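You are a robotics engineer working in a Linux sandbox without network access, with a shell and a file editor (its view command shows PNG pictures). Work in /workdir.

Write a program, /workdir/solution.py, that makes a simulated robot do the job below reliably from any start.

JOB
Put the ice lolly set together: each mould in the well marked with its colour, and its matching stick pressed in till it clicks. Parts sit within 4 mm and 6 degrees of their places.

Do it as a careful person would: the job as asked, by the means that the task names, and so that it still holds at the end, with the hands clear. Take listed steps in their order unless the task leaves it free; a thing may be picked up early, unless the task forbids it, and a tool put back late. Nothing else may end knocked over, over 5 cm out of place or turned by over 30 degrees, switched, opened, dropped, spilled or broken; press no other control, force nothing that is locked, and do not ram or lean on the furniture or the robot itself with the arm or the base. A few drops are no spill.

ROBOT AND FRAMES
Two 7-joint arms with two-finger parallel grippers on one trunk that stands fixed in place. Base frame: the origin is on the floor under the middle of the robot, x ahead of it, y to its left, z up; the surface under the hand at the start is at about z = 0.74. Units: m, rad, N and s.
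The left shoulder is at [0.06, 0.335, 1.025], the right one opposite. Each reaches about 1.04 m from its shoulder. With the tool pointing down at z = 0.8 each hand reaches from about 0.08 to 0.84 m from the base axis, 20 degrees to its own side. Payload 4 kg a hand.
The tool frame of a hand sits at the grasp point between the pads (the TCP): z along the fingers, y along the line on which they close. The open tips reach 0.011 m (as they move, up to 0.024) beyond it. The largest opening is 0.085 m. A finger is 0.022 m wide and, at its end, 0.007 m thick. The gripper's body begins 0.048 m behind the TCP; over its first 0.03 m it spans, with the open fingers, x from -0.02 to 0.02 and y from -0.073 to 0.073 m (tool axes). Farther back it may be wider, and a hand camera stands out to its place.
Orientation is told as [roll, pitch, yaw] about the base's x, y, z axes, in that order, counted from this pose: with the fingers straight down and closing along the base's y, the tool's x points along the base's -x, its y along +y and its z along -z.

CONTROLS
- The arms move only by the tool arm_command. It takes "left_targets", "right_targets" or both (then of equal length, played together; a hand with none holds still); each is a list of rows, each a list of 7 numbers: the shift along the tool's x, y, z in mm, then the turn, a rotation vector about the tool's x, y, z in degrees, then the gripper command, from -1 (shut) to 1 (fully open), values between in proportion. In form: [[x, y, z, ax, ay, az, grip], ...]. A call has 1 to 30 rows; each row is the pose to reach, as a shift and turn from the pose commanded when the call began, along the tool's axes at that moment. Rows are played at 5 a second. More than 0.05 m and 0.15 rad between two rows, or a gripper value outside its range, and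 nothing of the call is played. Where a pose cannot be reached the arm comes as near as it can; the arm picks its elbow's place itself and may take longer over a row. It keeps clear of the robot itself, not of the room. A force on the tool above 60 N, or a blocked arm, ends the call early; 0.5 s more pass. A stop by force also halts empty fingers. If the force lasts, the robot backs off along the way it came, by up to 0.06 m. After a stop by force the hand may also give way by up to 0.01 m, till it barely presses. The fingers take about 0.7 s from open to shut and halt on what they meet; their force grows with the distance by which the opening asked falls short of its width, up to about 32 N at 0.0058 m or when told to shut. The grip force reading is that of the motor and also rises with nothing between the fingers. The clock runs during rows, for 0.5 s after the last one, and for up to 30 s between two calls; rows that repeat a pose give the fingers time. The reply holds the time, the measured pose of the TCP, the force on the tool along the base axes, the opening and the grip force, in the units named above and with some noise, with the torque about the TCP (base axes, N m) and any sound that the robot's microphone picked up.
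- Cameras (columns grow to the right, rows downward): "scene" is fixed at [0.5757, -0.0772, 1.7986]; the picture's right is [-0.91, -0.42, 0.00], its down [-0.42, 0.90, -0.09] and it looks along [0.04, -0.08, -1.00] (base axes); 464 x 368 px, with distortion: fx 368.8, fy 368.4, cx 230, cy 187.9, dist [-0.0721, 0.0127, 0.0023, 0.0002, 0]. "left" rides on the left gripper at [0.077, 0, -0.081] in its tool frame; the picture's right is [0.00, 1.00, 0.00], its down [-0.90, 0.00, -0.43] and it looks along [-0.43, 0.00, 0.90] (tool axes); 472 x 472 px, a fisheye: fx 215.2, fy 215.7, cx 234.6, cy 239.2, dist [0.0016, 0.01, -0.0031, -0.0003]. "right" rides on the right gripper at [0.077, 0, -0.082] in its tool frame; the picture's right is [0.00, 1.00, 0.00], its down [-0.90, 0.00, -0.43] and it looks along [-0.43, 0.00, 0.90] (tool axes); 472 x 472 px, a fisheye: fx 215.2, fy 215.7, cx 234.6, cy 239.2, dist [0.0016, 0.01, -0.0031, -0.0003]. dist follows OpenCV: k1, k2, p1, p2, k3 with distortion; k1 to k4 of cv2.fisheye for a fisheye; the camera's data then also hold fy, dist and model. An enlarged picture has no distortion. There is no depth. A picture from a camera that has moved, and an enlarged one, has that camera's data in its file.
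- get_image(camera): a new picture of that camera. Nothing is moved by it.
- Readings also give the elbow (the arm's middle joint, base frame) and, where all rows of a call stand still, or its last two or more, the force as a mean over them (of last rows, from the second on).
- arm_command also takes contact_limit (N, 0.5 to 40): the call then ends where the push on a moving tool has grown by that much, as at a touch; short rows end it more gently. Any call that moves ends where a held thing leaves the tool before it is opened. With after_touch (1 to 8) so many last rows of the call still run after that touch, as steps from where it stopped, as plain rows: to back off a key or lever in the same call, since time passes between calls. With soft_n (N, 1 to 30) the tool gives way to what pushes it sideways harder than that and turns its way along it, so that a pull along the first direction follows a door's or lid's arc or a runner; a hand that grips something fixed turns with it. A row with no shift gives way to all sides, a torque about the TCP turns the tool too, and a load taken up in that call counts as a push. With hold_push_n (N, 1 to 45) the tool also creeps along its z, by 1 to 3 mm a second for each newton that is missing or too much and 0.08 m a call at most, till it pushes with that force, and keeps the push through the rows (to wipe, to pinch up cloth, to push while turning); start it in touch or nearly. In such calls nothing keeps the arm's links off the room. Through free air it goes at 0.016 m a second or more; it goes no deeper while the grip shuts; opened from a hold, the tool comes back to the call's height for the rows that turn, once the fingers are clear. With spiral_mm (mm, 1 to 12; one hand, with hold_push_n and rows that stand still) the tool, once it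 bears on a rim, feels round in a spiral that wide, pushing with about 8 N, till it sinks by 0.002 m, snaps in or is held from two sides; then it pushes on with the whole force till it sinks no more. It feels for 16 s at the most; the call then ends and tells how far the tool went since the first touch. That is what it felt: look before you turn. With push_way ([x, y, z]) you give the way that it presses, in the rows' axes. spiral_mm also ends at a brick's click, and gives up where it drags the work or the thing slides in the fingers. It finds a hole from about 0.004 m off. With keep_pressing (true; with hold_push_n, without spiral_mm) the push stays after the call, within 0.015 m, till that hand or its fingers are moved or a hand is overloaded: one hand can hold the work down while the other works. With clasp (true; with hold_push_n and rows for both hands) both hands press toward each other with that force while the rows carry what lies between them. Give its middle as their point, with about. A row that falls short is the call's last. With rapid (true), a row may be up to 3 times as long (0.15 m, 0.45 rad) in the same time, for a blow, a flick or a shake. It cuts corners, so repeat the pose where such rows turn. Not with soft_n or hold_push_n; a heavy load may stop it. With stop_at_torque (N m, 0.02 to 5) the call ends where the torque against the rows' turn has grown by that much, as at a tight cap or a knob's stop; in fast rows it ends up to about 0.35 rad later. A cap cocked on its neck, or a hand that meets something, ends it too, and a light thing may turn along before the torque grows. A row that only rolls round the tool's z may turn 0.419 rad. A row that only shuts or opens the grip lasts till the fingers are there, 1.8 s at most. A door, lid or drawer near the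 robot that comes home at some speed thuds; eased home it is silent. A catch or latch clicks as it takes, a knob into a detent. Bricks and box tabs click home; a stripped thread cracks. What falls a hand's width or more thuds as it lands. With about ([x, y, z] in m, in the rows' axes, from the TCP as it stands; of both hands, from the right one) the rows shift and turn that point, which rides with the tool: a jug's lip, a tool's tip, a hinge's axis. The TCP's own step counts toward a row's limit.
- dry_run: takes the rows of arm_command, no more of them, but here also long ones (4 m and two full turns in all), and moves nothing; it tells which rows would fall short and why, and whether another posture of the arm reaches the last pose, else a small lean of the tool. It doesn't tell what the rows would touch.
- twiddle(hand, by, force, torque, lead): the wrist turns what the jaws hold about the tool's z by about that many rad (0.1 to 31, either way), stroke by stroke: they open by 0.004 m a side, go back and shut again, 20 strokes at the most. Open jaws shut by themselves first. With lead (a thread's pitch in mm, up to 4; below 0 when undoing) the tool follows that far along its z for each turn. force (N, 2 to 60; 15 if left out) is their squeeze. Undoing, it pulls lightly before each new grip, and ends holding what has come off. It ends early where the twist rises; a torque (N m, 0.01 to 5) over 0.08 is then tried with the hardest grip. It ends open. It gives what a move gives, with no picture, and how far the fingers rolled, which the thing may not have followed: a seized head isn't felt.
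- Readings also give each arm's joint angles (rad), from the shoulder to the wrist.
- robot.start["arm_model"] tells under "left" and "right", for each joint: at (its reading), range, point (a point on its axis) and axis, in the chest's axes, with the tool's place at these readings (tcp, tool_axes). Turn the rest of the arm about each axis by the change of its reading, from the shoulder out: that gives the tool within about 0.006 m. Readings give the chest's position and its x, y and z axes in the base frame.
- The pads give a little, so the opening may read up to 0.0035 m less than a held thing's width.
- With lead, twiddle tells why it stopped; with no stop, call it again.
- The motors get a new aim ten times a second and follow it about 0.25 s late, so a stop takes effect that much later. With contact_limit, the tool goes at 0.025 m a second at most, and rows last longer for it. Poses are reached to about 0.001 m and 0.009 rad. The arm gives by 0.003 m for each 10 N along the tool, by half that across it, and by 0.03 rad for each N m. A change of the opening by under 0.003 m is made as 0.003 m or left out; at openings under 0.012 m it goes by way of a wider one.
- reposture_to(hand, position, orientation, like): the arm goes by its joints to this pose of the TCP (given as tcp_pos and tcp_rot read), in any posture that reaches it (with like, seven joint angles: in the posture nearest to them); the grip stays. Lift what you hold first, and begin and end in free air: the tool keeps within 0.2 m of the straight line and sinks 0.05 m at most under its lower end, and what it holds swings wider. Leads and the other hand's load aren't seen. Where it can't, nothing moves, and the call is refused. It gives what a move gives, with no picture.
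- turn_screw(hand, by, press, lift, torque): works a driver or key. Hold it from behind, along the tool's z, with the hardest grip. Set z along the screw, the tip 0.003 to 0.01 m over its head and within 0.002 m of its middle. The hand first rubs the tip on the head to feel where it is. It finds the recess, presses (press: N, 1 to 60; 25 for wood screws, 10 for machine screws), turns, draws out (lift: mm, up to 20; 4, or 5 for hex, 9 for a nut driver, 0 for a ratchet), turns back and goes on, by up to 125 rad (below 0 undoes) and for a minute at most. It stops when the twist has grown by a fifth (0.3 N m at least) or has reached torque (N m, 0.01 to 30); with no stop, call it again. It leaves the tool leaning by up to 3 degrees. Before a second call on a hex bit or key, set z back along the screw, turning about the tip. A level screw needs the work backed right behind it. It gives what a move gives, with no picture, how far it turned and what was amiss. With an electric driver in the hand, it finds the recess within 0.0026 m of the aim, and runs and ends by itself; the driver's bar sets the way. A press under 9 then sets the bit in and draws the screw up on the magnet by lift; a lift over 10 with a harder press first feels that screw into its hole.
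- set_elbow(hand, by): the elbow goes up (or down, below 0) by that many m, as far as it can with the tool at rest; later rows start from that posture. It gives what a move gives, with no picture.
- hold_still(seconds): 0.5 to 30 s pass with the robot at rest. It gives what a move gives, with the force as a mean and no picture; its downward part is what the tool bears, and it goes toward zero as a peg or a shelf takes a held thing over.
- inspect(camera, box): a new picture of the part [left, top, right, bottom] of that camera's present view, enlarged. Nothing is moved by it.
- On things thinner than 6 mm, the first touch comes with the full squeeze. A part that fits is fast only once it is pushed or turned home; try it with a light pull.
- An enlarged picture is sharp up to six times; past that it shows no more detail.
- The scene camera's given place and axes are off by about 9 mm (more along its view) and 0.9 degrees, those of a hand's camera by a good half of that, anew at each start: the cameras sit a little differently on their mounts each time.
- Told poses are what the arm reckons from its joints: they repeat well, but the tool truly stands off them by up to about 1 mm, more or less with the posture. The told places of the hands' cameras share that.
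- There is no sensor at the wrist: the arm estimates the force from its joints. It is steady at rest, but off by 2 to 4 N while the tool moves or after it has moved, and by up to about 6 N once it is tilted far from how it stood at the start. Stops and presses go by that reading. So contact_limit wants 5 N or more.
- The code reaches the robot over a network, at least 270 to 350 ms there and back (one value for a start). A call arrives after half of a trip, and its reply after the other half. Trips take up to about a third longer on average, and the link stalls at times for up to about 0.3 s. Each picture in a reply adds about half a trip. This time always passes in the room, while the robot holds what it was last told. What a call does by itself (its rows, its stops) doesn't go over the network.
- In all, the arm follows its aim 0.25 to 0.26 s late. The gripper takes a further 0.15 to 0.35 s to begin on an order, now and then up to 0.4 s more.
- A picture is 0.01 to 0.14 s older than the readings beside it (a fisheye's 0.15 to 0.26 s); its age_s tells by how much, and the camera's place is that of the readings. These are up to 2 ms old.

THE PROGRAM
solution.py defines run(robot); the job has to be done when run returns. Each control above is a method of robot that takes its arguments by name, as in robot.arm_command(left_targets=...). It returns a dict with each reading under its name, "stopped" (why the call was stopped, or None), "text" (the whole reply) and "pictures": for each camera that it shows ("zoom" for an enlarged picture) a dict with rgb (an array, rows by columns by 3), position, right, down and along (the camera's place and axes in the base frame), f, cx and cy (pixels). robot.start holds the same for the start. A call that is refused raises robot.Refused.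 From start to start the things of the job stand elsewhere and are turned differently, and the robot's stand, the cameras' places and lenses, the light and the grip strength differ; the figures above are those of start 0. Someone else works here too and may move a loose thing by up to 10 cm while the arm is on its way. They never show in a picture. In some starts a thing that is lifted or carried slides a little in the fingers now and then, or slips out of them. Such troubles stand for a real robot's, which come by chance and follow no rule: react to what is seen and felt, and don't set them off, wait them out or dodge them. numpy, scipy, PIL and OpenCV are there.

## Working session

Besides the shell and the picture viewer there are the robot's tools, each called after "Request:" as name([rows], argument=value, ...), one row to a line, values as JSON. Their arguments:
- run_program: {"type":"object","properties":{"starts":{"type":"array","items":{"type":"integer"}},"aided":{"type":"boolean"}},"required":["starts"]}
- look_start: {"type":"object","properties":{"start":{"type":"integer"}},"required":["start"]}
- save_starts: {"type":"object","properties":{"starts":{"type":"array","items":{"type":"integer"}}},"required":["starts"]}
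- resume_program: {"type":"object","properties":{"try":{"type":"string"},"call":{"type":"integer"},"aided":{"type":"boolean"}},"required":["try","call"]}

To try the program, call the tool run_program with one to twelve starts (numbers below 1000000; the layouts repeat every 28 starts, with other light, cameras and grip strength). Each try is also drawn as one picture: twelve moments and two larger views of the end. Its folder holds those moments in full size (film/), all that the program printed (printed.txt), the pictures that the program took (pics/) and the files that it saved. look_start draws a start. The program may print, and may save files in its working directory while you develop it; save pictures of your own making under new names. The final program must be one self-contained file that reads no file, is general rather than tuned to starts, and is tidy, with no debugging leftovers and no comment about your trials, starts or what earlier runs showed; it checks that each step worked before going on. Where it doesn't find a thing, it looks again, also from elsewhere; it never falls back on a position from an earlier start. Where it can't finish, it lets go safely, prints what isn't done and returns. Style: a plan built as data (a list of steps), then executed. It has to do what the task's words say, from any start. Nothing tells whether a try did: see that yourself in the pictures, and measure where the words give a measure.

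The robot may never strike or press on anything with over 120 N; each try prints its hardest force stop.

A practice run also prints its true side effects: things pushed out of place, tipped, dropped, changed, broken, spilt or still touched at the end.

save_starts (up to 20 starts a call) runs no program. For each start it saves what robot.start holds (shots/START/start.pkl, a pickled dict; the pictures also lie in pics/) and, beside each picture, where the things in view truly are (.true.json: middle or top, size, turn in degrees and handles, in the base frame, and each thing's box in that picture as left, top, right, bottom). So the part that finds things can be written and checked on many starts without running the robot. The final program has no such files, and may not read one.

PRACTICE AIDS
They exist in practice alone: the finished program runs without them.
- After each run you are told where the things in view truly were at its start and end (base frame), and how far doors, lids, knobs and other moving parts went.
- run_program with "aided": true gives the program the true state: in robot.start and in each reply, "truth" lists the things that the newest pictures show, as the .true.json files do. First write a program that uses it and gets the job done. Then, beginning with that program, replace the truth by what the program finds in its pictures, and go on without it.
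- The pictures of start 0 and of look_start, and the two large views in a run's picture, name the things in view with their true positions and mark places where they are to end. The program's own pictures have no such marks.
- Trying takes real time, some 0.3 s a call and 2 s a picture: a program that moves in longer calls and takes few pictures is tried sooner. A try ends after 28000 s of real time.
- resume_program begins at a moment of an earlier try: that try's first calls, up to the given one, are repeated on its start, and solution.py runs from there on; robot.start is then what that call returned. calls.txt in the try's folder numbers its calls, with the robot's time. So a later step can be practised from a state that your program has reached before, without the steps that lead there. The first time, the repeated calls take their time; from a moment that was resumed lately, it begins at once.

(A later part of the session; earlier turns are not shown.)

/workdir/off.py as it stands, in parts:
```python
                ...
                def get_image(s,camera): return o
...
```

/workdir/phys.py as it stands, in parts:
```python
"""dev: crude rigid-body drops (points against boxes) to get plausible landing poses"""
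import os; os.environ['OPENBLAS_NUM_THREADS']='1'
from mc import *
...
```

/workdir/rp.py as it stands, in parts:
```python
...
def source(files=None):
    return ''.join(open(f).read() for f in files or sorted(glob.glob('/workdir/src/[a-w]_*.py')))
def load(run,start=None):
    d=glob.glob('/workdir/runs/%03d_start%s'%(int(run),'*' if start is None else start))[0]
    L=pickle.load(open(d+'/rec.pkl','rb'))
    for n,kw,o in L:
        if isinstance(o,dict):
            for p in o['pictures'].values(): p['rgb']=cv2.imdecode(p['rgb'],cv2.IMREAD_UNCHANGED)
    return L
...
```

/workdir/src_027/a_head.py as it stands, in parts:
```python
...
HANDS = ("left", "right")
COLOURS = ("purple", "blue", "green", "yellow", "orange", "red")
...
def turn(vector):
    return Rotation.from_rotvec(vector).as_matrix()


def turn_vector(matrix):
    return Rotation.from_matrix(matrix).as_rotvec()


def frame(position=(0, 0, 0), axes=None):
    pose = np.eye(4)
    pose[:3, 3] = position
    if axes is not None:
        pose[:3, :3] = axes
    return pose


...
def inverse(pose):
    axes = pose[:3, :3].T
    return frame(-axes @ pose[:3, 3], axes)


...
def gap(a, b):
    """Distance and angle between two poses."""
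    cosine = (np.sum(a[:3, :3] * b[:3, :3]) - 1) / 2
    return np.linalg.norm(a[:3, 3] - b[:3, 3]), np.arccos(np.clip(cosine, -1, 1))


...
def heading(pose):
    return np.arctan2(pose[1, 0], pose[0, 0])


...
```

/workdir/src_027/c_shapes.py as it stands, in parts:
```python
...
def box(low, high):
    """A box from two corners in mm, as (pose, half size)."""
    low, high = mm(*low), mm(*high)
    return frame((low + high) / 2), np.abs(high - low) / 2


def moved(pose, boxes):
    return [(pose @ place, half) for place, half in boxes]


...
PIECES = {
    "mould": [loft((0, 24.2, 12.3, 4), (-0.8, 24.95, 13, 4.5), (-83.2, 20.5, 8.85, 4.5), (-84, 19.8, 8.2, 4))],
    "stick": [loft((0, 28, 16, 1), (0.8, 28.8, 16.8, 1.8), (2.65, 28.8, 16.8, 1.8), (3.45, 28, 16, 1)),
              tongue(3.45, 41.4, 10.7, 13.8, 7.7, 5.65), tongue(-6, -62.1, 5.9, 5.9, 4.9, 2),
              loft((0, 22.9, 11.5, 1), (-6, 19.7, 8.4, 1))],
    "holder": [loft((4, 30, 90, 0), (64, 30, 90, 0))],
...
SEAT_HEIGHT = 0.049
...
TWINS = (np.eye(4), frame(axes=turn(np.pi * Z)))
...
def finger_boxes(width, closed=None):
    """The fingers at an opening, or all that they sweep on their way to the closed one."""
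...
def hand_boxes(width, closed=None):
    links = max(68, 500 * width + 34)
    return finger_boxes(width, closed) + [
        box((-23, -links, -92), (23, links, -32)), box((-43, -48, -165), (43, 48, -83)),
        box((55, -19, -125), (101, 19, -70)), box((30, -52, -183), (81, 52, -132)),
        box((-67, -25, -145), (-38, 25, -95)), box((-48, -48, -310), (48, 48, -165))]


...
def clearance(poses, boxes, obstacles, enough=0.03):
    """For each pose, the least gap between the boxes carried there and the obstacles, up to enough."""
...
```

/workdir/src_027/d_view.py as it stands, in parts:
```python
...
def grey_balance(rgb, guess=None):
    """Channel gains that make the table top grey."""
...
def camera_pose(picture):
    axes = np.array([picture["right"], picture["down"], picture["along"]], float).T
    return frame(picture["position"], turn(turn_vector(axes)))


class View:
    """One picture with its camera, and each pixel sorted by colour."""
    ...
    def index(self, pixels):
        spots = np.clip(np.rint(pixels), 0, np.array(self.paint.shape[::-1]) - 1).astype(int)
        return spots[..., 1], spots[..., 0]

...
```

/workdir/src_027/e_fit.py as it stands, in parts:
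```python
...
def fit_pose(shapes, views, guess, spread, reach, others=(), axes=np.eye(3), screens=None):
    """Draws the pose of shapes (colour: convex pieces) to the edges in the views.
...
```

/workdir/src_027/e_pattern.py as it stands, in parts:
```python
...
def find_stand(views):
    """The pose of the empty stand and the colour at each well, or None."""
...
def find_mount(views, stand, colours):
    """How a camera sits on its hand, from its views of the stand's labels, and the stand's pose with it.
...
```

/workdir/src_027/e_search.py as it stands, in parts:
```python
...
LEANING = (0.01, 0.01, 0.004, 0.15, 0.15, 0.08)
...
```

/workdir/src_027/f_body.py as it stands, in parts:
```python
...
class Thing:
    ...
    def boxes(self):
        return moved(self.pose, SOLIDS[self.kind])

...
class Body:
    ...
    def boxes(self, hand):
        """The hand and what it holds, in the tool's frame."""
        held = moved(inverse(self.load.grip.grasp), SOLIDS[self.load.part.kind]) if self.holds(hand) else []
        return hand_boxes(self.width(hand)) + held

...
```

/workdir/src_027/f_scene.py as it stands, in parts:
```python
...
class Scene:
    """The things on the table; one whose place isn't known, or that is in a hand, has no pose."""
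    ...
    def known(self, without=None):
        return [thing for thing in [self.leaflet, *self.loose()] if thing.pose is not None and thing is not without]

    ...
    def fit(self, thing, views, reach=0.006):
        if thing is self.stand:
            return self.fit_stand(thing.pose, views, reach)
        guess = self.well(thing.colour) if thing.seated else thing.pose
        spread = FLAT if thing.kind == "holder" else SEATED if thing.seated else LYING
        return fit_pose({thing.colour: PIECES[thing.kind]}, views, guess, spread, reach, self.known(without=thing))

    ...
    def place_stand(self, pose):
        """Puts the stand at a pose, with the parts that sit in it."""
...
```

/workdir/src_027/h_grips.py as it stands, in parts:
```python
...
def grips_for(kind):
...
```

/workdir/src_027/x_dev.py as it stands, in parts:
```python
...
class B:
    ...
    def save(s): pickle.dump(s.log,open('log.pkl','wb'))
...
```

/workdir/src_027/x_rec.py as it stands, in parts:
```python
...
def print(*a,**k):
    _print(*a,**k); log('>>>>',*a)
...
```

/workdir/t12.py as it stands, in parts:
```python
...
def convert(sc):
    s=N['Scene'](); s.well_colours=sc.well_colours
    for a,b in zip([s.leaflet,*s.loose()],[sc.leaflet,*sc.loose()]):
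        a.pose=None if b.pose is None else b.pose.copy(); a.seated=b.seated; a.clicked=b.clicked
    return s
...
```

View /workdir/v/a.png

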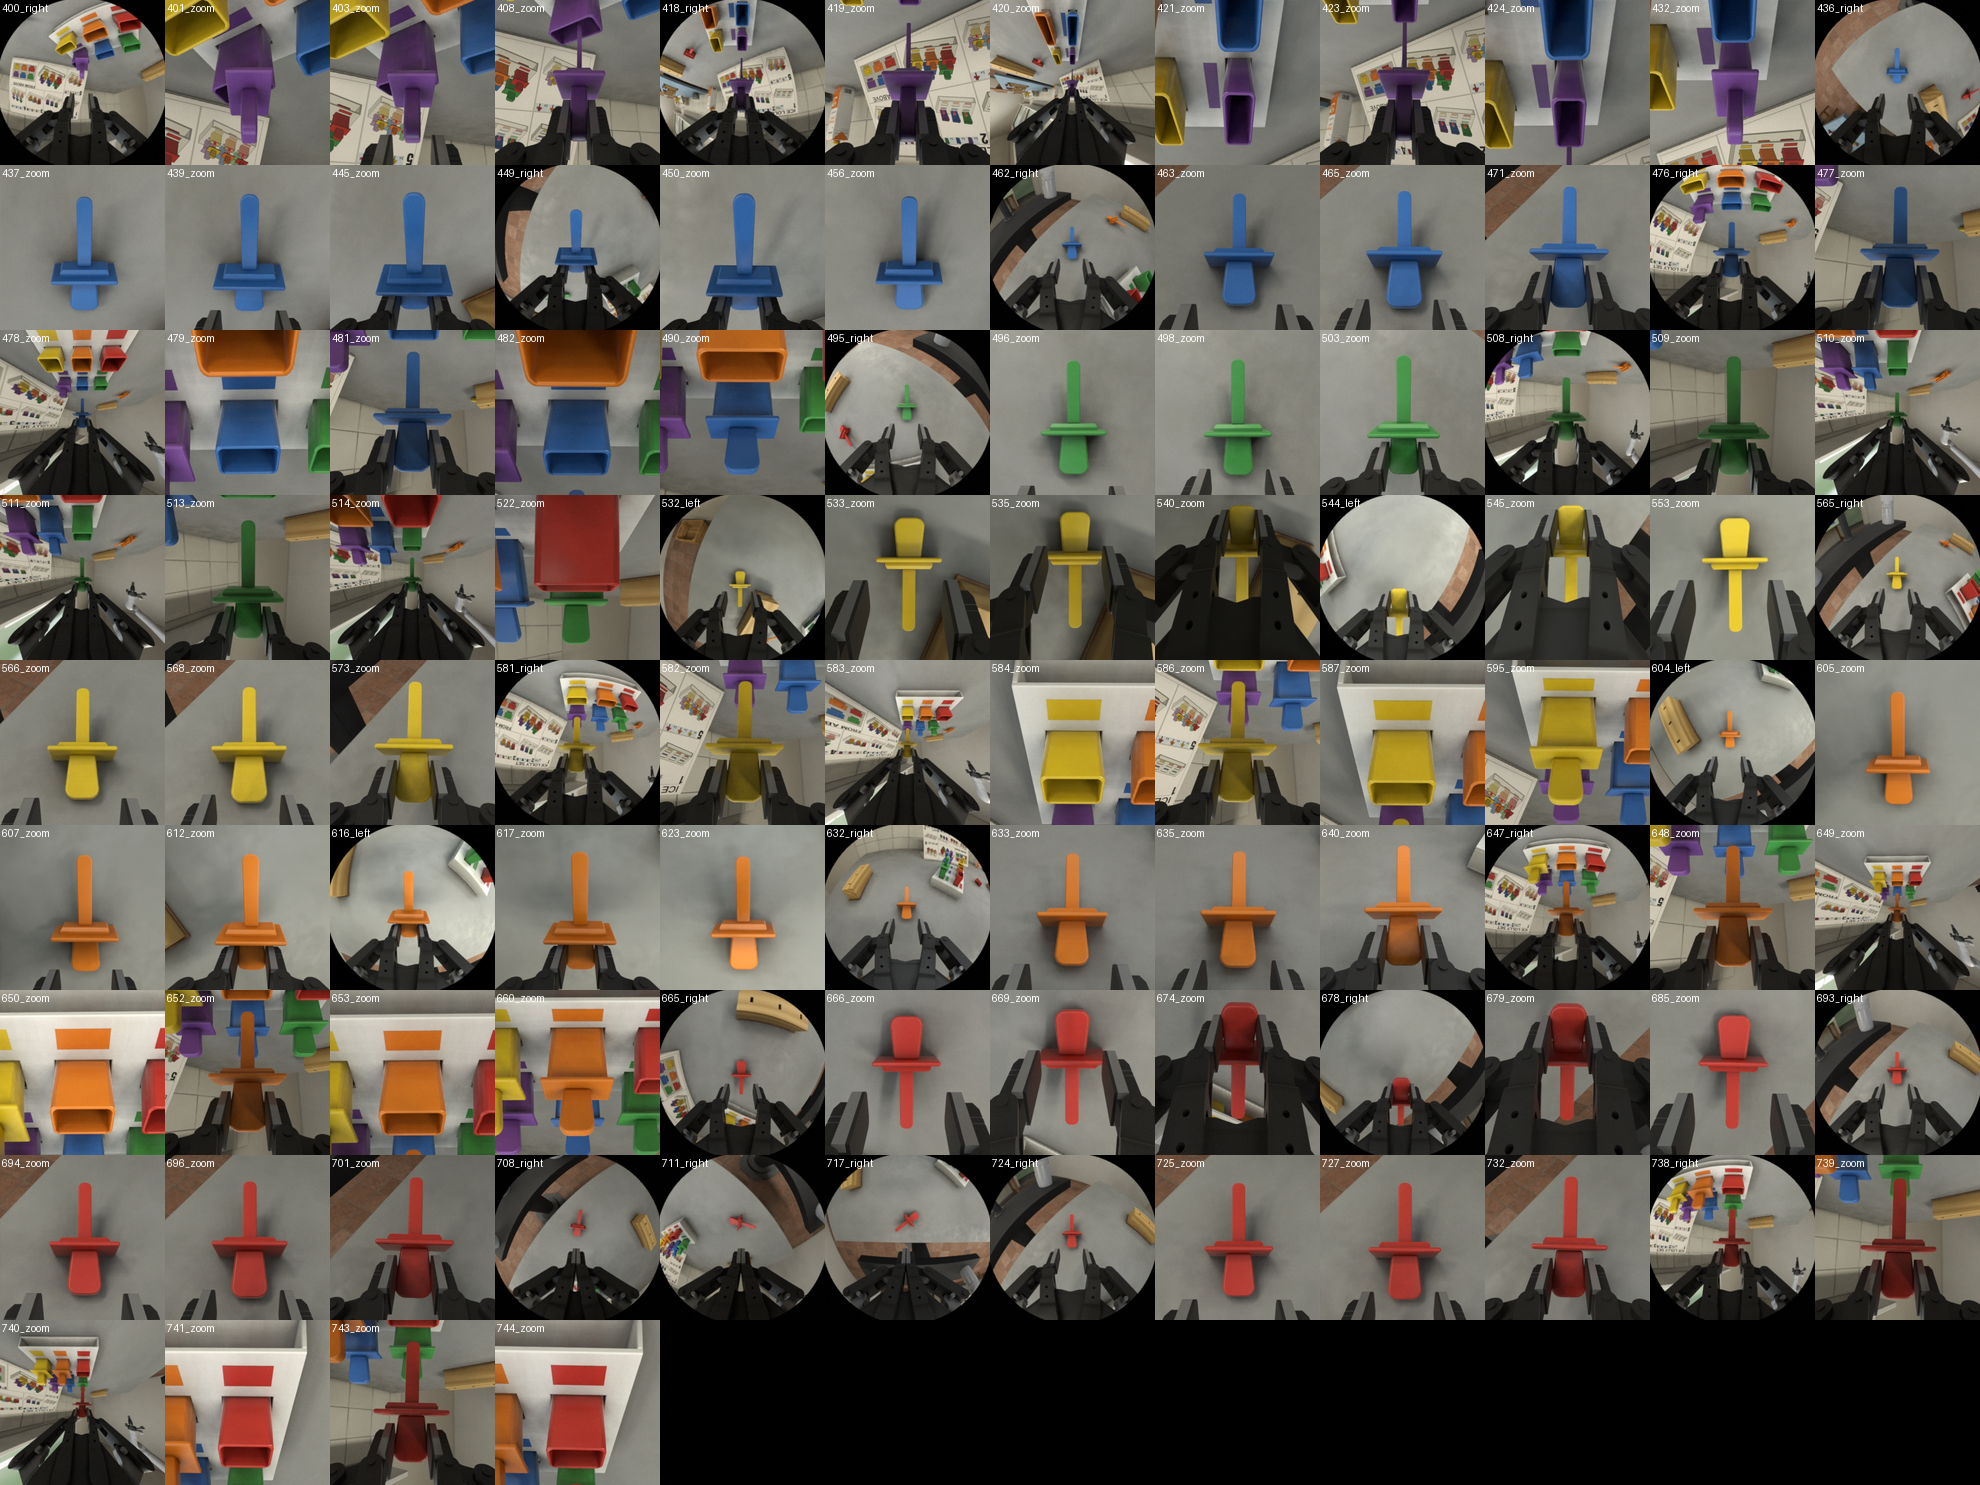

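```bash
cd /workdir && cat rp.py; cat src/e_pattern.py | sed -n 60,132p; ls runs/030_start425262/pics/*.png | sed 's/.*\///' | head -40 | tr '\n' ' '; sed -n '425,460p' runs/030_start425262/calls.txt | tr '\n' ';'
```

```text
import pickle,glob,cv2,numpy as np,warnings
np.set_printoptions(precision=4,suppress=True,linewidth=170)
def source(files=None):
    return ''.join(open(f).read() for f in files or sorted(glob.glob('/workdir/src/[a-w]_*.py')))
def load(run,start=None):
    d=glob.glob('/workdir/runs/%03d_start%s'%(int(run),'*' if start is None else start))[0]
    L=pickle.load(open(d+'/rec.pkl','rb'))
    for n,kw,o in L:
        if isinstance(o,dict):
            for p in o['pictures'].values(): p['rgb']=cv2.imdecode(p['rgb'],cv2.IMREAD_UNCHANGED)
    return L
class End(BaseException): pass
class Replay:
    class Refused(Exception): pass
    def __init__(s,run,start=None,loose=False):
        s.L=load(run,start); s.start=s.L[0][2]; s.i=0; s.loose=loose
    def __getattr__(s,name):
        def call(**kw):
            s.i+=1
            if s.i>=len(s.L): raise End('log over')
            n,k,o=s.L[s.i]
            if n!=name: raise End(f'diverged at {s.i}: {name} vs {n}')
            if isinstance(o,tuple): raise s.Refused(o[1])
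            return o
        return call
        for view, points, distances in maps:
            pixels = pixels_of(view, poses, points)
            near = np.maximum(0, 1 - distances[view.index(pixels)] / view.scale_at(pose[:3, 3]) / blur)
            score = score + np.mean(near * view.inside(pixels), axis=1)
        pose = poses[np.argmax(score)]
    return pose


def find_leaflet(views, colours):
    """The leaflet's pose, from its picture of the six wells, or None."""
    poses = np.concatenate([pattern_poses(view, PATCHES) for view in views])
    poses = poses[poses[:, 0, 1] > 0.8]
    spots = PATCHES[:, None] + np.outer([-0.011, 0, 0.011], X)
    wanted = np.array([PAINT[colour] for colour in colours])[:, None]
    shares = np.array([(view.paint_at(pixels_of(view, poses, spots)) == wanted).mean(axis=(1, 2)) for view in views])
    if len(poses) == 0 or shares.max() < 0.7:
        return None
    scores = (shares ** 2).sum(axis=0)
    mean = poses[scores > 0.75 * scores.max()].mean(axis=0)
    return level(*mean[:2, 3], heading(mean))


def quad_middles(corners):
    """The centres of area of four-sided figures (n by 4 by 2), and their areas."""
    following = np.roll(corners, -1, axis=1)
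    cross = corners[..., 0] * following[..., 1] - corners[..., 1] * following[..., 0]
    total = cross.sum(axis=1)
    return np.sum((corners + following) * cross[..., None], axis=1) / (3 * total[:, None]), np.abs(total) / 2


def whole_labels(view, stand, colours):
    """The labels that a view shows whole: their corners on the stand, and their middle pixels."""
    labels, middles = [], []
    for site, colour in zip(LABELS, colours):
        corners, place = view.project(carry(stand, LABEL + site)), carry(stand, site)
        area = quad_middles(corners[None])[1][0]
        for blob in view.blobs(colour) if area > 60 and view.inside(corners).all() else ():
            spots = view.at_height(blob, place[2]) - place
            near = np.linalg.norm(spots.mean(axis=0)) < 0.03
            convex = len(blob) > 0.97 * cv2.contourArea(cv2.convexHull(blob.astype(np.float32)))
            if near and convex and 0.55 < len(blob) / area < 1.45 and np.ptp(spots @ stand[:3, 0]) > 0.0345:
                labels.append(LABEL + site)
                middles.append(blob.mean(axis=0))
    return np.array(labels), np.array(middles)


def find_mount(views, stand, colours):
    """How a camera sits on its hand, from its views of the stand's labels, and the stand's pose with it.

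    Returns None if the views are too few or don't agree."""
    sightings = [(view, *whole_labels(view, stand, colours)) for view in views]
    sightings = [sighting for sighting in sightings if len(sighting[1]) >= 3]
    if len(sightings) < 3:
        return None
    spread = np.r_[[0.008] * 3, [0.015] * 3, 0.03, 0.03, 0.001, 0.001, 0.001, 0.1,
                   ([0.0004] * 3 + [0.001] * 3) * len(sightings)]

    def misses(x):
        placed, result = stand @ nudge(x[6:12]), []
        for (view, labels, middles), sway in zip(sightings, x[12:].reshape(-1, 6)):
            corners = view.project(carry(placed, labels), view.told @ nudge(sway) @ nudge(x[:6]))
            result.append((quad_middles(corners)[0] - middles).ravel())
        return np.concatenate(result)

    x = np.zeros(len(spread))
    weights = np.ones_like(misses(x))
    for _ in range(4):
        x = least_squares(lambda x: np.r_[weights * misses(x * spread), x], x).x
        weights = 1 / np.hypot(0.2, 0.7 * misses(x * spread))
    x *= spread
    return (nudge(x[:6]), stand @ nudge(x[6:12])) if np.median(np.abs(misses(x))) < 0.6 else None


000_left.png 000_right.png 000_scene.png 014_left.png 018_left.png 028_left.png 037_left.png 054_right.png 058_right.png 066_right.png 069_right.png 078_right.png 081_right.png 085_zoom.png 088_zoom.png 092_zoom.png 097_zoom.png 100_zoom.png 108_zoom.png 111_zoom.png 117_zoom.png 124_zoom.png 132_zoom.png 144_right.png 145_zoom.png 147_zoom.png 153_zoom.png 160_right.png 161_zoom.png 162_zoom.png 164_zoom.png 165_zoom.png 173_zoom.png 183_left.png 184_zoom.png 186_zoom.png 192_zoom.png 196_left.png 197_zoom.png 198_zoom.png 425 963.8 s inspect;426 965.5 s arm_command;427 965.9 s inspect;428 966.5 s inspect;429 968.2 s arm_command;430 971.2 s arm_command;431 977.7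 s arm_command;432 979.0 s arm_command;433 980.5 s arm_command;434 982.5 s arm_command;435 984.4 s arm_command;436 984.8 s inspect;437 987.1 s arm_command;438 992.3 s arm_command;439 994.6 s arm_command;440 995.0 s get_image;441 995.7 s inspect;442 997.8 s arm_command;443 998.1 s inspect;444 999.8 s arm_command;445 1002.5 s arm_command;446 1004.5 s arm_command;447 1007.9 s arm_command;448 1008.2 s inspect;449 1010.6 s arm_command;450 1016.5 s arm_command;451 1018.7 s arm_command;452 1020.2 s arm_command;453 1020.6 s get_image;454 1021.3 s inspect;455 1021.9 s inspect;456 1022.5 s inspect;457 1024.4 s arm_command;458 1024.8 s inspect;459 1025.4 s inspect;460 1027.0 s arm_command;
```

```bash
cd /workdir && cat > pv.py <<'E'
"""offline on a run folder without a record: calibrates from its pictures. PV(dir).view(name)"""
import os; os.environ['OPENBLAS_NUM_THREADS']='1'
from rp import *
import json,sys
from PIL import Image
exec(source()); log=lambda *a,**k:None
CAM=frame((0.077,0,-0.0815),np.array([[0,1,0],[-.903,0,-.43],[-.43,0,.903]]).T); CAM[:3,:3]=turn(turn_vector(CAM[:3,:3]))
class PV:
    def __init__(s,d):
        s.d=d; s.names=sorted((os.path.basename(p)[:-4] for p in glob.glob(d+'/pics/*.png')),key=lambda n:int(n.split('_')[0]))
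        s.tints={h:grey_balance(s.pic('000_'+h)['rgb']) for h in HANDS}; s.mounts={h:np.eye(4) for h in HANDS}
        names=[n for n in s.names if not n.startswith('000')]
        k=next(i for i,n in enumerate(names) if 'zoom' in n); e=next(i for i,n in enumerate(names) if i>k and 'zoom' not in n)
        V=[s.view(n) for n in names[:k]]; st,s.colours=find_stand(V)
        Zs=names[k:e]; gaps=[np.linalg.norm(np.subtract(s.pic(a)['position'],s.pic(b)['position'])) for a,b in zip(Zs,Zs[1:])]
        for h,zs in (('right',Zs[:5]),('left',Zs[-5:])):
            f=find_mount([v for v in V if v.camera==h]+[s.view(n,h) for n in zs],st,s.colours)
            if f: s.mounts[h],st=f
            else: print('no mount',d,h)
        s.stand=st
    def pic(s,n):
        p=json.load(open('%s/pics/%s.json'%(s.d,n))); p['rgb']=np.array(Image.open('%s/pics/%s.png'%(s.d,n)).convert('RGB')); return p
    def view(s,n,h=None,width=.04):
        if h is None: h=[m for m in s.names[:s.names.index(n)+1] if 'zoom' not in m][-1].split('_')[1]
        v=View(s.pic(n),h,s.tints[h],s.mounts[h])
        if 'zoom' not in n: v.blinds=moved(v.told@inverse(CAM),finger_boxes(width)+[box((-20,-66,-92),(20,66,-46))])
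        return v
    def scene(s,sticks=COLOURS):
        sc=Scene(); sc.stand.pose,sc.well_colours=s.stand.copy(),s.colours
        for p in sc.parts.values():
            if p.kind=='mould' or p.colour in sticks: p.pose,p.seated,p.clicked=sc.well(p.colour),True,True
        return sc
E
cat > t24.py <<'E'
from pv import *
P=PV('runs/030_start425262'); print(P.stand[:3,3],np.degrees(heading(P.stand)))
def unit_fit(sc,c,views):
    well=sc.well(c); own=[p for p in sc.parts.values() if p.colour==c]; others=[t for t in sc.known() if t not in own]
    pieces=sum((PIECES[p.kind] for p in own if p.pose is not None),[])
    fits=[fit_pose({c:pieces},views,well@frame(-SEAT_HEIGHT*Z,turn(.14*l))@frame(SEAT_HEIGHT*Z),LEANING,.006,others) for l in (0*X,X,-X,Y,-Y)]
    f=max(fits,key=lambda f:f.agree); o=inverse(well)@f.pose
    return 'seen %.2f agree %.2f d %s r %s'%(f.seen,f.agree,(o[:3,3]*1000).round(1),np.degrees(turn_vector(o[:3,:3])).round(1))
for n,st in [('476_right',['purple']),('479_zoom',['purple']),('482_zoom',['purple']),('490_zoom',['purple','blue']),('508_right',['purple','blue']),('510_zoom',['purple','blue']),('522_zoom',['purple','blue','green']),('581_right',['purple','blue','green']),('583_zoom',['purple','blue','green']),('647_right',['purple','blue','green','yellow']),('649_zoom',['purple','blue','green','yellow']),('738_right',['purple','blue','green','yellow','orange']),('751_zoom',COLOURS),('756_right',COLOURS),('762_right',COLOURS),('767_right',COLOURS)]:
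    sc=P.scene(st); v=[P.view(n)]; sc.place_stand(sc.fit(sc.stand,v).pose); print(n,unit_fit(sc,'blue',v))
sc=P.scene(); v=[P.view(n) for n in P.names[-3:]]; sc.place_stand(sc.fit(sc.stand,v).pose)
for c in COLOURS:
    f=sc.fit(sc.parts['stick',c],v); o=inverse(sc.well(c))@f.pose
    print(c,unit_fit(sc,c,v),'| present: seen %.2f agree %.2f bare %.2f'%(f.seen,f.agree,f.bare),(o[:3,3]*1000).round(1),np.degrees(turn_vector(o[:3,:3])).round(1))
E
python3 t24.py
```

```text
[ 0.7058 -0.0876  0.7402] -33.51087715707101
476_right seen 0.13 agree 1.00 d [ 0.2  2.1 -2.2] r [-0.7  0.4  0.9]
479_zoom seen 0.13 agree 0.98 d [ 0.1  0.2 -0.5] r [ 1.3 -0.   0.1]
482_zoom seen 0.13 agree 0.99 d [ 0.1 -0.2 -0.1] r [1.2 0.  0.1]
490_zoom seen 0.21 agree 1.00 d [-0.1  0.9 -0.3] r [-0.2  0.4  0.4]
508_right seen 0.19 agree 1.00 d [ 0.7  1.5 -0.7] r [-1.   1.1  1.2]
510_zoom seen 0.21 agree 0.97 d [ 0.6  0.7 -0.4] r [0.6 0.5 1.7]
522_zoom seen 0.13 agree 0.97 d [-0.7  7.2  0.8] r [-9.9  0.1 -0.7]
581_right seen 0.23 agree 1.00 d [-0.7  9.6 -0.1] r [-9.8 -0.1  0.6]
583_zoom seen 0.22 agree 1.00 d [-1.3 10.7 -1. ] r [-8.3  0.7  0.4]
647_right seen 0.18 agree 0.94 d [-0.5 10.4 -1.1] r [-9.  -0.7 -0.5]
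649_zoom seen 0.18 agree 0.80 d [-0.6 12.5 -2.3] r [-9.8 -1.7 -0.3]
738_right seen 0.17 agree 1.00 d [1.  8.6 0.1] r [-10.2  -1.5  -1. ]
751_zoom seen 0.15 agree 1.00 d [-0.4  7.2  1.1] r [-9.7 -0.2 -1.1]
756_right seen 0.15 agree 0.99 d [-0.1  8.8 -0.9] r [-9.   0.1 -0.1]
762_right seen 0.19 agree 0.99 d [-1.2  9.5 -0.4] r [-9.9  0.   0.7]
767_right seen 0.18 agree 0.99 d [ 0.6  8.8 -0.4] r [-9.  -0.7  0.3]
purple seen 0.49 agree 0.98 d [ 0.3  0.4 -0. ] r [ 0.7  0.2 -0.5] | present: seen 0.43 agree 0.98 bare 0.00 [ 0.4  0.4 -0.1] [ 0.  -0.  -0.4]
blue seen 0.53 agree 0.97 d [-0.3  8.3  0.7] r [-9.6 -0.1  0.1] | present: seen 0.40 agree 0.53 bare 0.07 [-0.2  7.1  0. ] [-0.1  0.1  0.1]
green seen 0.48 agree 0.98 d [ 0.2  0.5 -0.3] r [ 0.2 -0.   0. ] | present: seen 0.42 agree 1.00 bare 0.00 [ 0.2  0.4 -0.2] [ 0.  -0.   0.2]
yellow seen 0.49 agree 0.96 d [0.4 0.1 0.1] r [0.6 0.4 0.8] | present: seen 0.44 agree 0.96 bare 0.01 [ 0.5  0.1 -0.1] [0.  0.  0.3]
orange seen 0.54 agree 0.95 d [-0.2  0.1 -0.1] r [0.8 0.3 0.1] | present: seen 0.49 agree 0.96 bare 0.00 [-0.2  0.1 -0.2] [ 0.2 -0.   0. ]
red seen 0.55 agree 0.95 d [ 0.  -0.1 -0.1] r [ 0.6  0.  -1.1] | present: seen 0.50 agree 0.94 bare 0.00 [ 0.1 -0.1 -0.1] [ 0.1 -0.  -0.6]
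```

```bash
cd /workdir && cat > t25.py <<'E'
from pv import *
P=PV('runs/030_start425262'); sc=P.scene()
W=sc.well('green')
for n in ('508_right','509_zoom','510_zoom','513_zoom','514_zoom','522_zoom','476_right','481_zoom','490_zoom'):
    p=P.pic(n); print(n,(inverse(W)@camera_pose(p))[:3,3].round(3))
T=camera_pose(P.pic('508_right'))@inverse(CAM); o=inverse(W)@T; print(o.round(3))
for g in grips_for('stick'):
    for tw in TWINS:
        d=gap(frame(axes=(tw@g.grasp)[:3,:3]),frame(axes=o[:3,:3]))[1]
        if d<.05 and np.allclose(g.aim,g.grasp):
            t=W@tw@g.grasp; print(g.cost,g.width,g.opening,(tw@g.grasp)[:3,3],d)
            for c in ('blue','red','orange'):
                for k in ('stick','mould'):
                    if k=='stick' and c!='blue': continue
                    print('  ',c,k,[round(1000*float(clearance(t,[b],sc.parts[k,c].boxes())),1) for b in hand_boxes(g.opening,g.width)])
E
python3 t25.py; sed -n '478,495p' runs/030_start425262/calls.txt | tr '\n' ';'; python3 - <<'E'
from PIL import Image
d='/workdir/runs/030_start425262/pics/'
W=Image.new('RGB',(1800,1200))
for i,n in enumerate(('508_right','510_zoom','513_zoom','514_zoom','522_zoom','490_zoom')):
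    W.paste(Image.open(d+n+'.png').convert('RGB').resize((600,600),Image.LANCZOS),(i%3*600,i//3*600))
W.save('/workdir/v/a.png')
E
```

```text
508_right [ 0.001 -0.12   0.083]
509_zoom [ 0.001 -0.12   0.084]
510_zoom [ 0.001 -0.12   0.084]
513_zoom [ 0.001 -0.118  0.058]
514_zoom [ 0.001 -0.118  0.058]
522_zoom [ 0.003 -0.19   0.02 ]
476_right [ 0.074 -0.129  0.136]
481_zoom [ 0.076 -0.129  0.111]
490_zoom [ 0.076 -0.185  0.105]
[[ 0.002 -1.     0.004  0.001]
 [-0.252  0.003  0.968 -0.021]
 [-0.968 -0.002 -0.252  0.137]
 [ 0.     0.     0.     1.   ]]
1.2 0.028 0.039 [-0.     -0.0206  0.0265] 0.007677354175883022
   blue stick [30.0, 30.0, 30.0, 19.0, 10.5, 21.6, 30.0, 30.0, 30.0, 30.0, 30.0, 30.0]
   blue mould [30.0, 30.0, 30.0, 23.0, 14.5, 26.4, 30.0, 30.0, 30.0, 30.0, 30.0, 30.0]
   red mould [23.0, 23.0, 14.0, 23.0, 23.0, 14.0, 12.6, 30.0, 23.5, 30.0, 30.0, 30.0]
   orange mould [30.0, 30.0, 30.0, 30.0, 23.0, 14.0, 12.6, 30.0, 30.0, 30.0, 30.0, 30.0]
1.2 0.028 0.039 [-0.     -0.0206  0.0265] 0.007677354175883022
   blue stick [30.0, 30.0, 30.0, 19.0, 10.5, 21.6, 30.0, 30.0, 30.0, 30.0, 30.0, 30.0]
   blue mould [30.0, 30.0, 30.0, 23.0, 14.5, 26.4, 30.0, 30.0, 30.0, 30.0, 30.0, 30.0]
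   red mould [23.0, 23.0, 14.0, 23.0, 23.0, 14.0, 12.6, 30.0, 23.5, 30.0, 30.0, 30.0]
   orange mould [30.0, 30.0, 30.0, 30.0, 23.0, 14.0, 12.6, 30.0, 30.0, 30.0, 30.0, 30.0]
1.6 0.0576 0.0686 [-0.     -0.0119  0.0049] 0.007677354175883022
   blue stick [30.0, 30.0, 30.0, 4.2, -4.3, 12.1, 27.5, 30.0, 30.0, 30.0, 30.0, 30.0]
   blue mould [30.0, 30.0, 30.0, 8.2, -0.3, 16.9, 30.0, 30.0, 30.0, 30.0, 30.0, 30.0]
   red mould [20.2, 16.3, 7.8, 20.2, 16.3, 7.8, -7.6, 19.5, 14.8, 30.0, 30.0, 30.0]
   orange mould [30.0, 30.0, 30.0, 20.2, 16.3, -4.6, -7.6, 19.5, 30.0, 30.0, 30.0, 30.0]
1.6 0.0576 0.0686 [-0.     -0.0119  0.0049] 0.007677354175883022
   blue stick [30.0, 30.0, 30.0, 4.2, -4.3, 12.1, 27.5, 30.0, 30.0, 30.0, 30.0, 30.0]
   blue mould [30.0, 30.0, 30.0, 8.2, -0.3, 16.9, 30.0, 30.0, 30.0, 30.0, 30.0, 30.0]
   red mould [20.2, 16.3, 7.8, 20.2, 16.3, 7.8, -7.6, 19.5, 14.8, 30.0, 30.0, 30.0]
   orange mould [30.0, 30.0, 30.0, 20.2, 16.3, -4.6, -7.6, 19.5, 30.0, 30.0, 30.0, 30.0]
478 1072.4 s arm_command;479 1072.8 s inspect;480 1074.5 s arm_command;481 1077.2 s arm_command;482 1078.8 s arm_command;483 1082.0 s arm_command;484 1082.4 s inspect;485 1084.8 s arm_command;486 1090.3 s arm_command;487 1092.3 s arm_command;488 1092.7 s get_image;489 1093.4 s inspect;490 1096.5 s arm_command;491 1099.0 s arm_command;492 1100.4 s arm_command;493 1102.0 s arm_command;494 1104.1 s arm_command;495 1106.0 s arm_command;
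```

View /workdir/v/a.png

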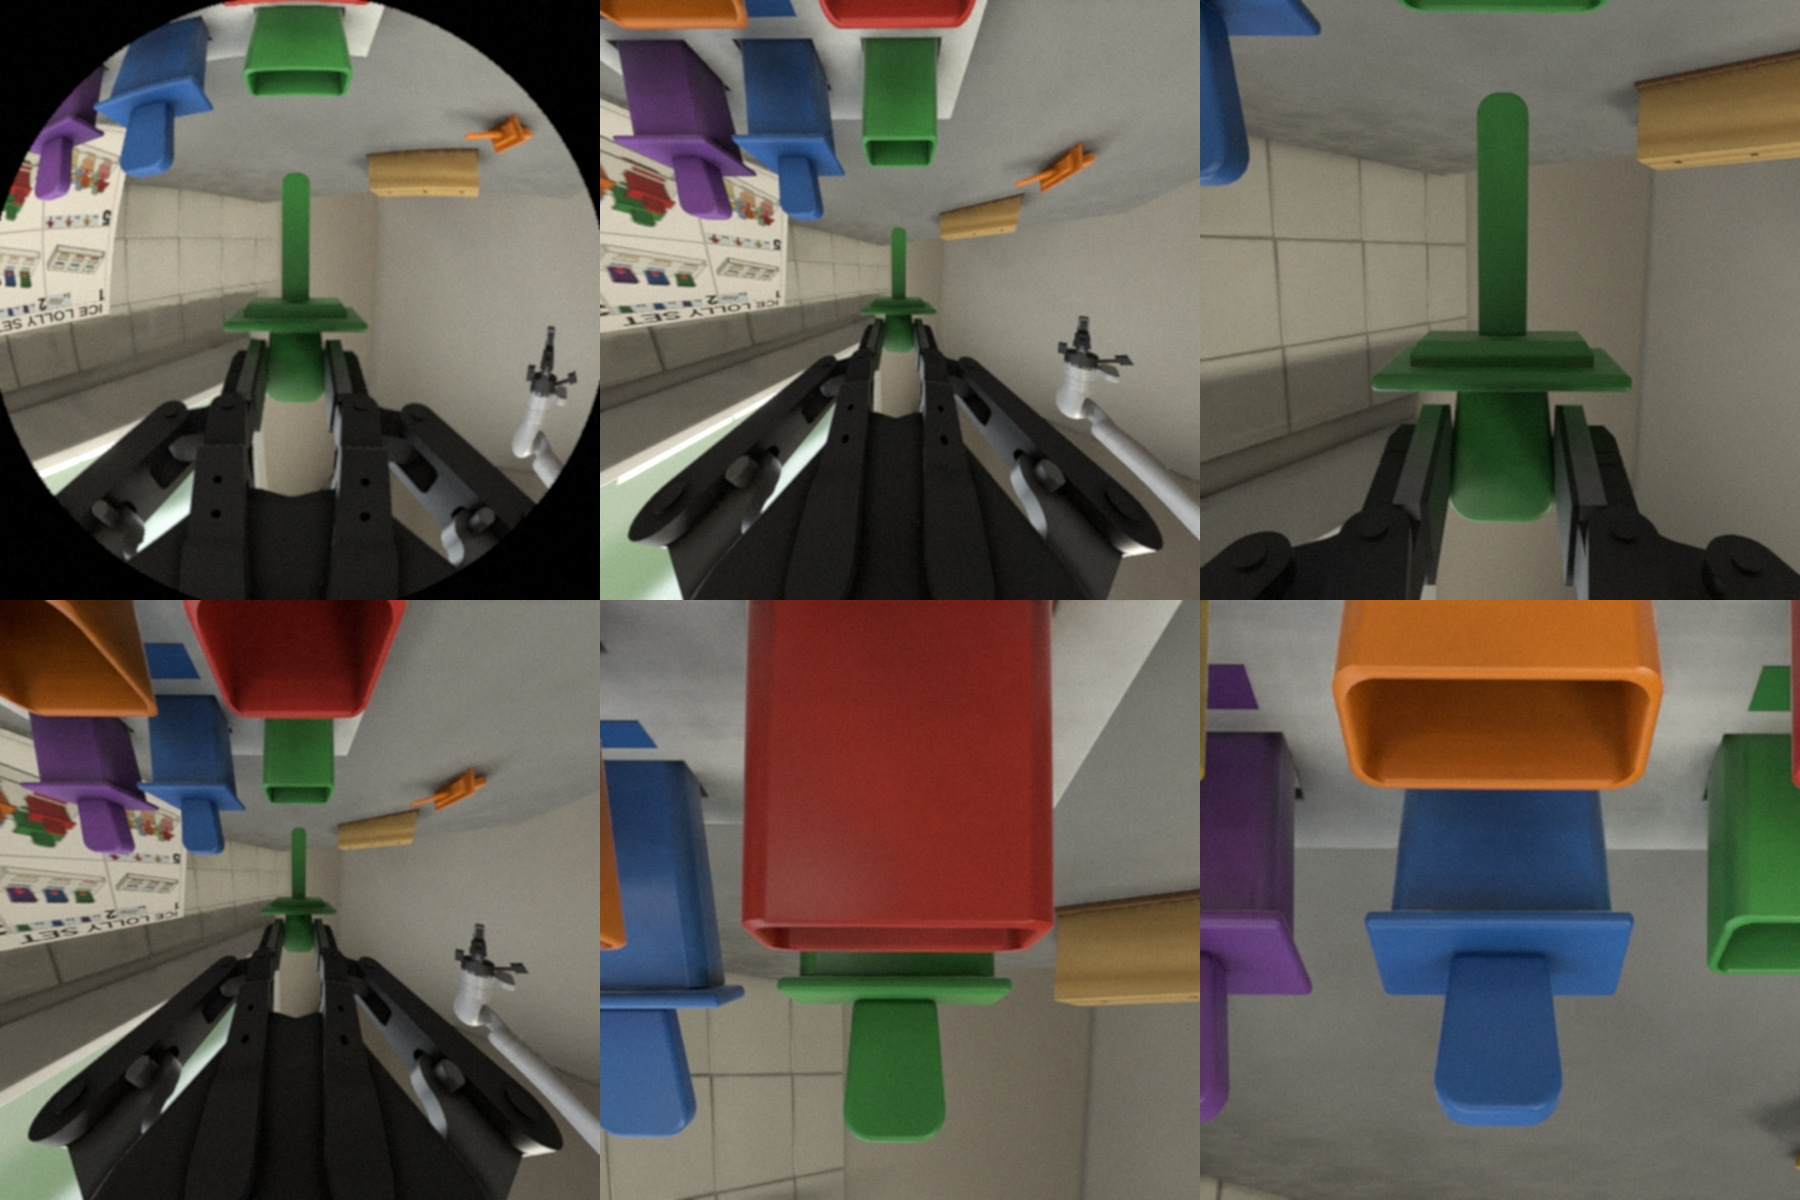

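```bash
cd /workdir; python3 - <<'E'
import glob,os
d='runs/030_start425262'
names=sorted((os.path.basename(p)[:-4] for p in glob.glob(d+'/pics/*.png')),key=lambda n:int(n.split('_')[0]))[3:]
C=[l.split() for l in open(d+'/calls.txt')]
pc=[c for c in C if c[3] in('get_image','inspect')]
print(len(names),len(pc))
m={c[0]:n for c,n in zip(pc,names)}
for c in C:
    if 466<=int(c[0])<=500: print(c,m.get(c[0],''))
E
cat > solution.py <<'E'
def run(robot):
    s=robot.start; print(s['text'][:900])
    for cam in ('scene','right'):
        r=robot.get_image(camera=cam)
        for t in r.get('truth',[]):
            if any(k in t['name'] for k in ('stand','blue','green','orange lolly m','red lolly m')): print(cam,t['name'],t['centre'],t['yaw'],t['tilt'])
E
```

```text
195 195
['466', '1043.0', 's', 'arm_command'] 
['467', '1043.4', 's', 'inspect'] 522_zoom
['468', '1047.1', 's', 'arm_command'] 
['469', '1052.8', 's', 'arm_command'] 
['470', '1054.7', 's', 'reposture_to'] 
['471', '1056.5', 's', 'reposture_to'] 
['472', '1057.9', 's', 'arm_command'] 
['473', '1063.8', 's', 'arm_command'] 
['474', '1067.3', 's', 'arm_command'] 
['475', '1069.4', 's', 'arm_command'] 
['476', '1069.8', 's', 'get_image'] 532_left
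['477', '1070.4', 's', 'inspect'] 533_zoom
['478', '1072.4', 's', 'arm_command'] 
['479', '1072.8', 's', 'inspect'] 535_zoom
['480', '1074.5', 's', 'arm_command'] 
['481', '1077.2', 's', 'arm_command'] 
['482', '1078.8', 's', 'arm_command'] 
['483', '1082.0', 's', 'arm_command'] 
['484', '1082.4', 's', 'inspect'] 540_zoom
['485', '1084.8', 's', 'arm_command'] 
['486', '1090.3', 's', 'arm_command'] 
['487', '1092.3', 's', 'arm_command'] 
['488', '1092.7', 's', 'get_image'] 544_left
['489', '1093.4', 's', 'inspect'] 545_zoom
['490', '1096.5', 's', 'arm_command'] 
['491', '1099.0', 's', 'arm_command'] 
['492', '1100.4', 's', 'arm_command'] 
['493', '1102.0', 's', 'arm_command'] 
['494', '1104.1', 's', 'arm_command'] 
['495', '1106.0', 's', 'arm_command'] 
['496', '1106.3', 's', 'inspect'] 553_zoom
['497', '1108.9', 's', 'arm_command'] 
['498', '1114.8', 's', 'arm_command'] 
['499', '1120.7', 's', 'arm_command'] 
['500', '1122.5', 's', 'arm_command'] 
```

```bash
cd /workdir && sed -n '457,467p' runs/030_start425262/calls.txt
```

```text
457 1024.4 s arm_command
458 1024.8 s inspect
459 1025.4 s inspect
460 1027.0 s arm_command
461 1030.1 s arm_command
462 1036.5 s arm_command
463 1037.8 s arm_command
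464 1039.3 s arm_command
465 1041.4 s arm_command
466 1043.0 s arm_command
467 1043.4 s inspect
```

Request:
resume_program(try="030_start425262", call=461, aided=true)

```text
start 425262: the program ran to its end; ended at 1031 s after 2 calls; force stops 0; side effects: lolly green stick is still touched; picture: runs/031_start425262/film.png
truly, at the start (base frame, m): lolly stand middle [0.705, -0.087, 0.76], turned -34.0 degrees; red lolly mould middle [0.507, 0.088, 0.782], turned -126.0 degrees; orange lolly mould middle [0.581, -0.272, 0.782], turned 65.0 degrees; yellow lolly mould middle [0.604, -0.389, 0.782], turned 111.0 degrees; green lolly mould middle [0.446, 0.189, 0.782], turned 124.0 degrees; blue lolly mould middle [0.811, 0.282, 0.782], turned 7.0 degrees; purple lolly mould middle [0.471, -0.07, 0.782], turned -99.0 degrees; red lolly stick middle [0.722, -0.328, 0.76], turned 6.0 degrees; orange lolly stick middle [0.545, 0.221, 0.76], turned -122.0 degrees; yellow lolly stick middle [0.743, 0.432, 0.76], turned 111.0 degrees; green lolly stick middle [0.489, -0.23, 0.76], turned 130.0 degrees; blue lolly stick middle [0.451, -0.576, 0.76], turned 58.0 degrees; purple lolly stick middle [0.795, 0.141, 0.76], turned -125.0 degrees; stick holder middle [0.66, 0.35, 0.772], turned -90.0 degrees
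truly, at the end (base frame, m): lolly stand middle [0.706, -0.087, 0.76], turned -34.0 degrees; red lolly mould middle [0.628, -0.071, 0.786], turned 146.0 degrees; orange lolly mould middle [0.69, -0.113, 0.786], turned -34.0 degrees; yellow lolly mould middle [0.753, -0.154, 0.786], turned 147.0 degrees; green lolly mould middle [0.664, -0.017, 0.786], turned -34.0 degrees; blue lolly mould middle [0.726, -0.057, 0.786], turned -33.0 degrees; purple lolly mould middle [0.789, -0.099, 0.786], turned -34.0 degrees; red lolly stick middle [0.722, -0.328, 0.76], turned 6.0 degrees; orange lolly stick middle [0.545, 0.221, 0.76], turned -122.0 degrees; yellow lolly stick middle [0.743, 0.432, 0.76], turned 111.0 degrees; green lolly stick middle [0.665, -0.016, 0.86], turned 147.0 degrees; blue lolly stick middle [0.727, -0.057, 0.819], turned 147.0 degrees; purple lolly stick middle [0.79, -0.099, 0.819], turned -34.0 degrees; stick holder middle [0.66, 0.35, 0.772], turned -90.0 degrees; leaflet middle [1.038, -0.191, 0.873], turned -87.0 degrees
t: 1030.1
left_tcp_pos: [0.3302, 0.6197, 1.0801]
left_tcp_rot: [0.0, -0.099, 0.303]
left_force: [0.6, -0.4, -0.4]
left_mean force: [0.58, -0.42, -0.35]
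left_torque: [0.11, 0.11, -0.02]
left_width: 0.0392
left_finger_force: 0.1
left_joint angles: [-0.654, 0.14, 0.246, 1.606, -0.093, 1.319, -2.529]
left_elbow: [0.1041, 0.3709, 1.4409]
right_tcp_pos: [0.6533, -0.0325, 0.8969]
right_tcp_rot: [-0.005, -1.312, 0.993]
right_force: [-2.3, -3.0, 0.8]
right_mean force: [-2.42, -2.89, 0.54]
right_torque: [0.21, -0.22, -0.2]
right_width: 0.028
right_finger_force: 43.4
right_joint angles: [0.035, 0.937, -0.108, 1.906, -2.162, 1.063, -0.204]
right_elbow: [0.399, -0.3231, 1.2751]
right joints allow a turn about the tool's z of: [4.363, -4.538]
chest position: [0.0, -0.0001, 1.0249]
chest axes: [[1.0, 0.0, 0.0], [0.0, 1.0, 0.0], [0.0, 0.0, 1.0]]
scene lolly stand [0.706, -0.087, 0.76] -34.0 0
scene red lolly mould [0.628, -0.071, 0.786] 146.0 0
scene orange lolly mould [0.69, -0.113, 0.786] -34.0 0
scene green lolly mould [0.664, -0.017, 0.786] -34.0 0
scene blue lolly mould [0.726, -0.057, 0.786] -33.0 0
scene green lolly stick [0.665, -0.016, 0.86] 147.0 0
scene blue lolly stick [0.727, -0.057, 0.819] 147.0 0
right lolly stand [0.706, -0.087, 0.76] -34.0 0
right red lolly mould [0.628, -0.071, 0.786] 146.0 0
right orange lolly mould [0.69, -0.113, 0.786] -34.0 0
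right green lolly mould [0.664, -0.017, 0.786] -34.0 0
right blue lolly mould [0.726, -0.057, 0.786] -33.0 0
right green lolly stick [0.665, -0.016, 0.86] 147.0 0
right blue lolly stick [0.727, -0.057, 0.819] 147.0 0
```

Request:
resume_program(try="030_start425262", call=462, aided=true)

```text
start 425262: the program ran to its end; ended at 1038 s after 2 calls; force stops 0; side effects: lolly green stick is still touched; picture: runs/032_start425262/film.png
truly, at the start (base frame, m): lolly stand middle [0.705, -0.087, 0.76], turned -34.0 degrees; red lolly mould middle [0.507, 0.088, 0.782], turned -126.0 degrees; orange lolly mould middle [0.581, -0.272, 0.782], turned 65.0 degrees; yellow lolly mould middle [0.604, -0.389, 0.782], turned 111.0 degrees; green lolly mould middle [0.446, 0.189, 0.782], turned 124.0 degrees; blue lolly mould middle [0.811, 0.282, 0.782], turned 7.0 degrees; purple lolly mould middle [0.471, -0.07, 0.782], turned -99.0 degrees; red lolly stick middle [0.722, -0.328, 0.76], turned 6.0 degrees; orange lolly stick middle [0.545, 0.221, 0.76], turned -122.0 degrees; yellow lolly stick middle [0.743, 0.432, 0.76], turned 111.0 degrees; green lolly stick middle [0.489, -0.23, 0.76], turned 130.0 degrees; blue lolly stick middle [0.451, -0.576, 0.76], turned 58.0 degrees; purple lolly stick middle [0.795, 0.141, 0.76], turned -125.0 degrees; stick holder middle [0.66, 0.35, 0.772], turned -90.0 degrees
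truly, at the end (base frame, m): lolly stand middle [0.706, -0.087, 0.76], turned -34.0 degrees; red lolly mould middle [0.628, -0.071, 0.786], turned 146.0 degrees; orange lolly mould middle [0.691, -0.113, 0.786], turned -34.0 degrees; yellow lolly mould middle [0.753, -0.154, 0.786], turned 147.0 degrees; green lolly mould middle [0.665, -0.016, 0.786], turned -33.0 degrees; blue lolly mould middle [0.728, -0.056, 0.787], turned -34.0 degrees; purple lolly mould middle [0.79, -0.099, 0.786], turned -34.0 degrees; red lolly stick middle [0.722, -0.328, 0.76], turned 6.0 degrees; orange lolly stick middle [0.545, 0.221, 0.76], turned -122.0 degrees; yellow lolly stick middle [0.743, 0.432, 0.76], turned 111.0 degrees; green lolly stick middle [0.665, -0.016, 0.819], turned 147.0 degrees; blue lolly stick middle [0.731, -0.052, 0.82], turned 146.0 degrees; purple lolly stick middle [0.79, -0.099, 0.819], turned -34.0 degrees; stick holder middle [0.66, 0.35, 0.772], turned -90.0 degrees; leaflet middle [1.038, -0.191, 0.873], turned -87.0 degrees
t: 1036.5
left_tcp_pos: [0.3299, 0.6197, 1.0802]
left_tcp_rot: [0.0, -0.099, 0.303]
left_force: [0.5, -0.4, -0.3]
left_mean force: [0.53, -0.39, -0.38]
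left_torque: [0.09, 0.09, -0.02]
left_width: 0.0392
left_finger_force: 0.1
left_joint angles: [-0.654, 0.14, 0.246, 1.606, -0.093, 1.319, -2.529]
left_elbow: [0.1041, 0.3709, 1.4409]
right_tcp_pos: [0.6539, -0.0326, 0.8553]
right_tcp_rot: [-0.014, -1.323, 1.003]
right_force: [-4.7, -3.1, 13.0]
right_mean force: [-4.72, -3.26, 13.07]
right_torque: [0.48, -0.24, -0.37]
right_width: 0.028
right_finger_force: 43.4
right_joint angles: [0.037, 1.045, -0.101, 1.878, -2.185, 1.121, -0.127]
right_elbow: [0.424, -0.3221, 1.2361]
right joints allow a turn about the tool's z of: [4.538, -4.363]
chest position: [-0.0003, -0.0001, 1.0249]
chest axes: [[1.0, 0.0, 0.0003], [0.0, 1.0, 0.0], [-0.0003, 0.0, 1.0]]
heard: snap
scene lolly stand [0.706, -0.087, 0.76] -34.0 0
scene red lolly mould [0.628, -0.071, 0.786] 146.0 0
scene orange lolly mould [0.691, -0.113, 0.786] -34.0 0
scene green lolly mould [0.665, -0.016, 0.786] -33.0 0
scene blue lolly mould [0.728, -0.056, 0.787] -34.0 9
scene green lolly stick [0.665, -0.016, 0.819] 147.0 0
scene blue lolly stick [0.731, -0.052, 0.82] 146.0 10
right lolly stand [0.706, -0.087, 0.76] -34.0 0
right red lolly mould [0.628, -0.071, 0.786] 146.0 0
right orange lolly mould [0.691, -0.113, 0.786] -34.0 0
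right green lolly mould [0.665, -0.016, 0.786] -33.0 0
right blue lolly mould [0.728, -0.056, 0.787] -34.0 9
right green lolly stick [0.665, -0.016, 0.819] 147.0 0
right blue lolly stick [0.731, -0.052, 0.82] 146.0 10
```

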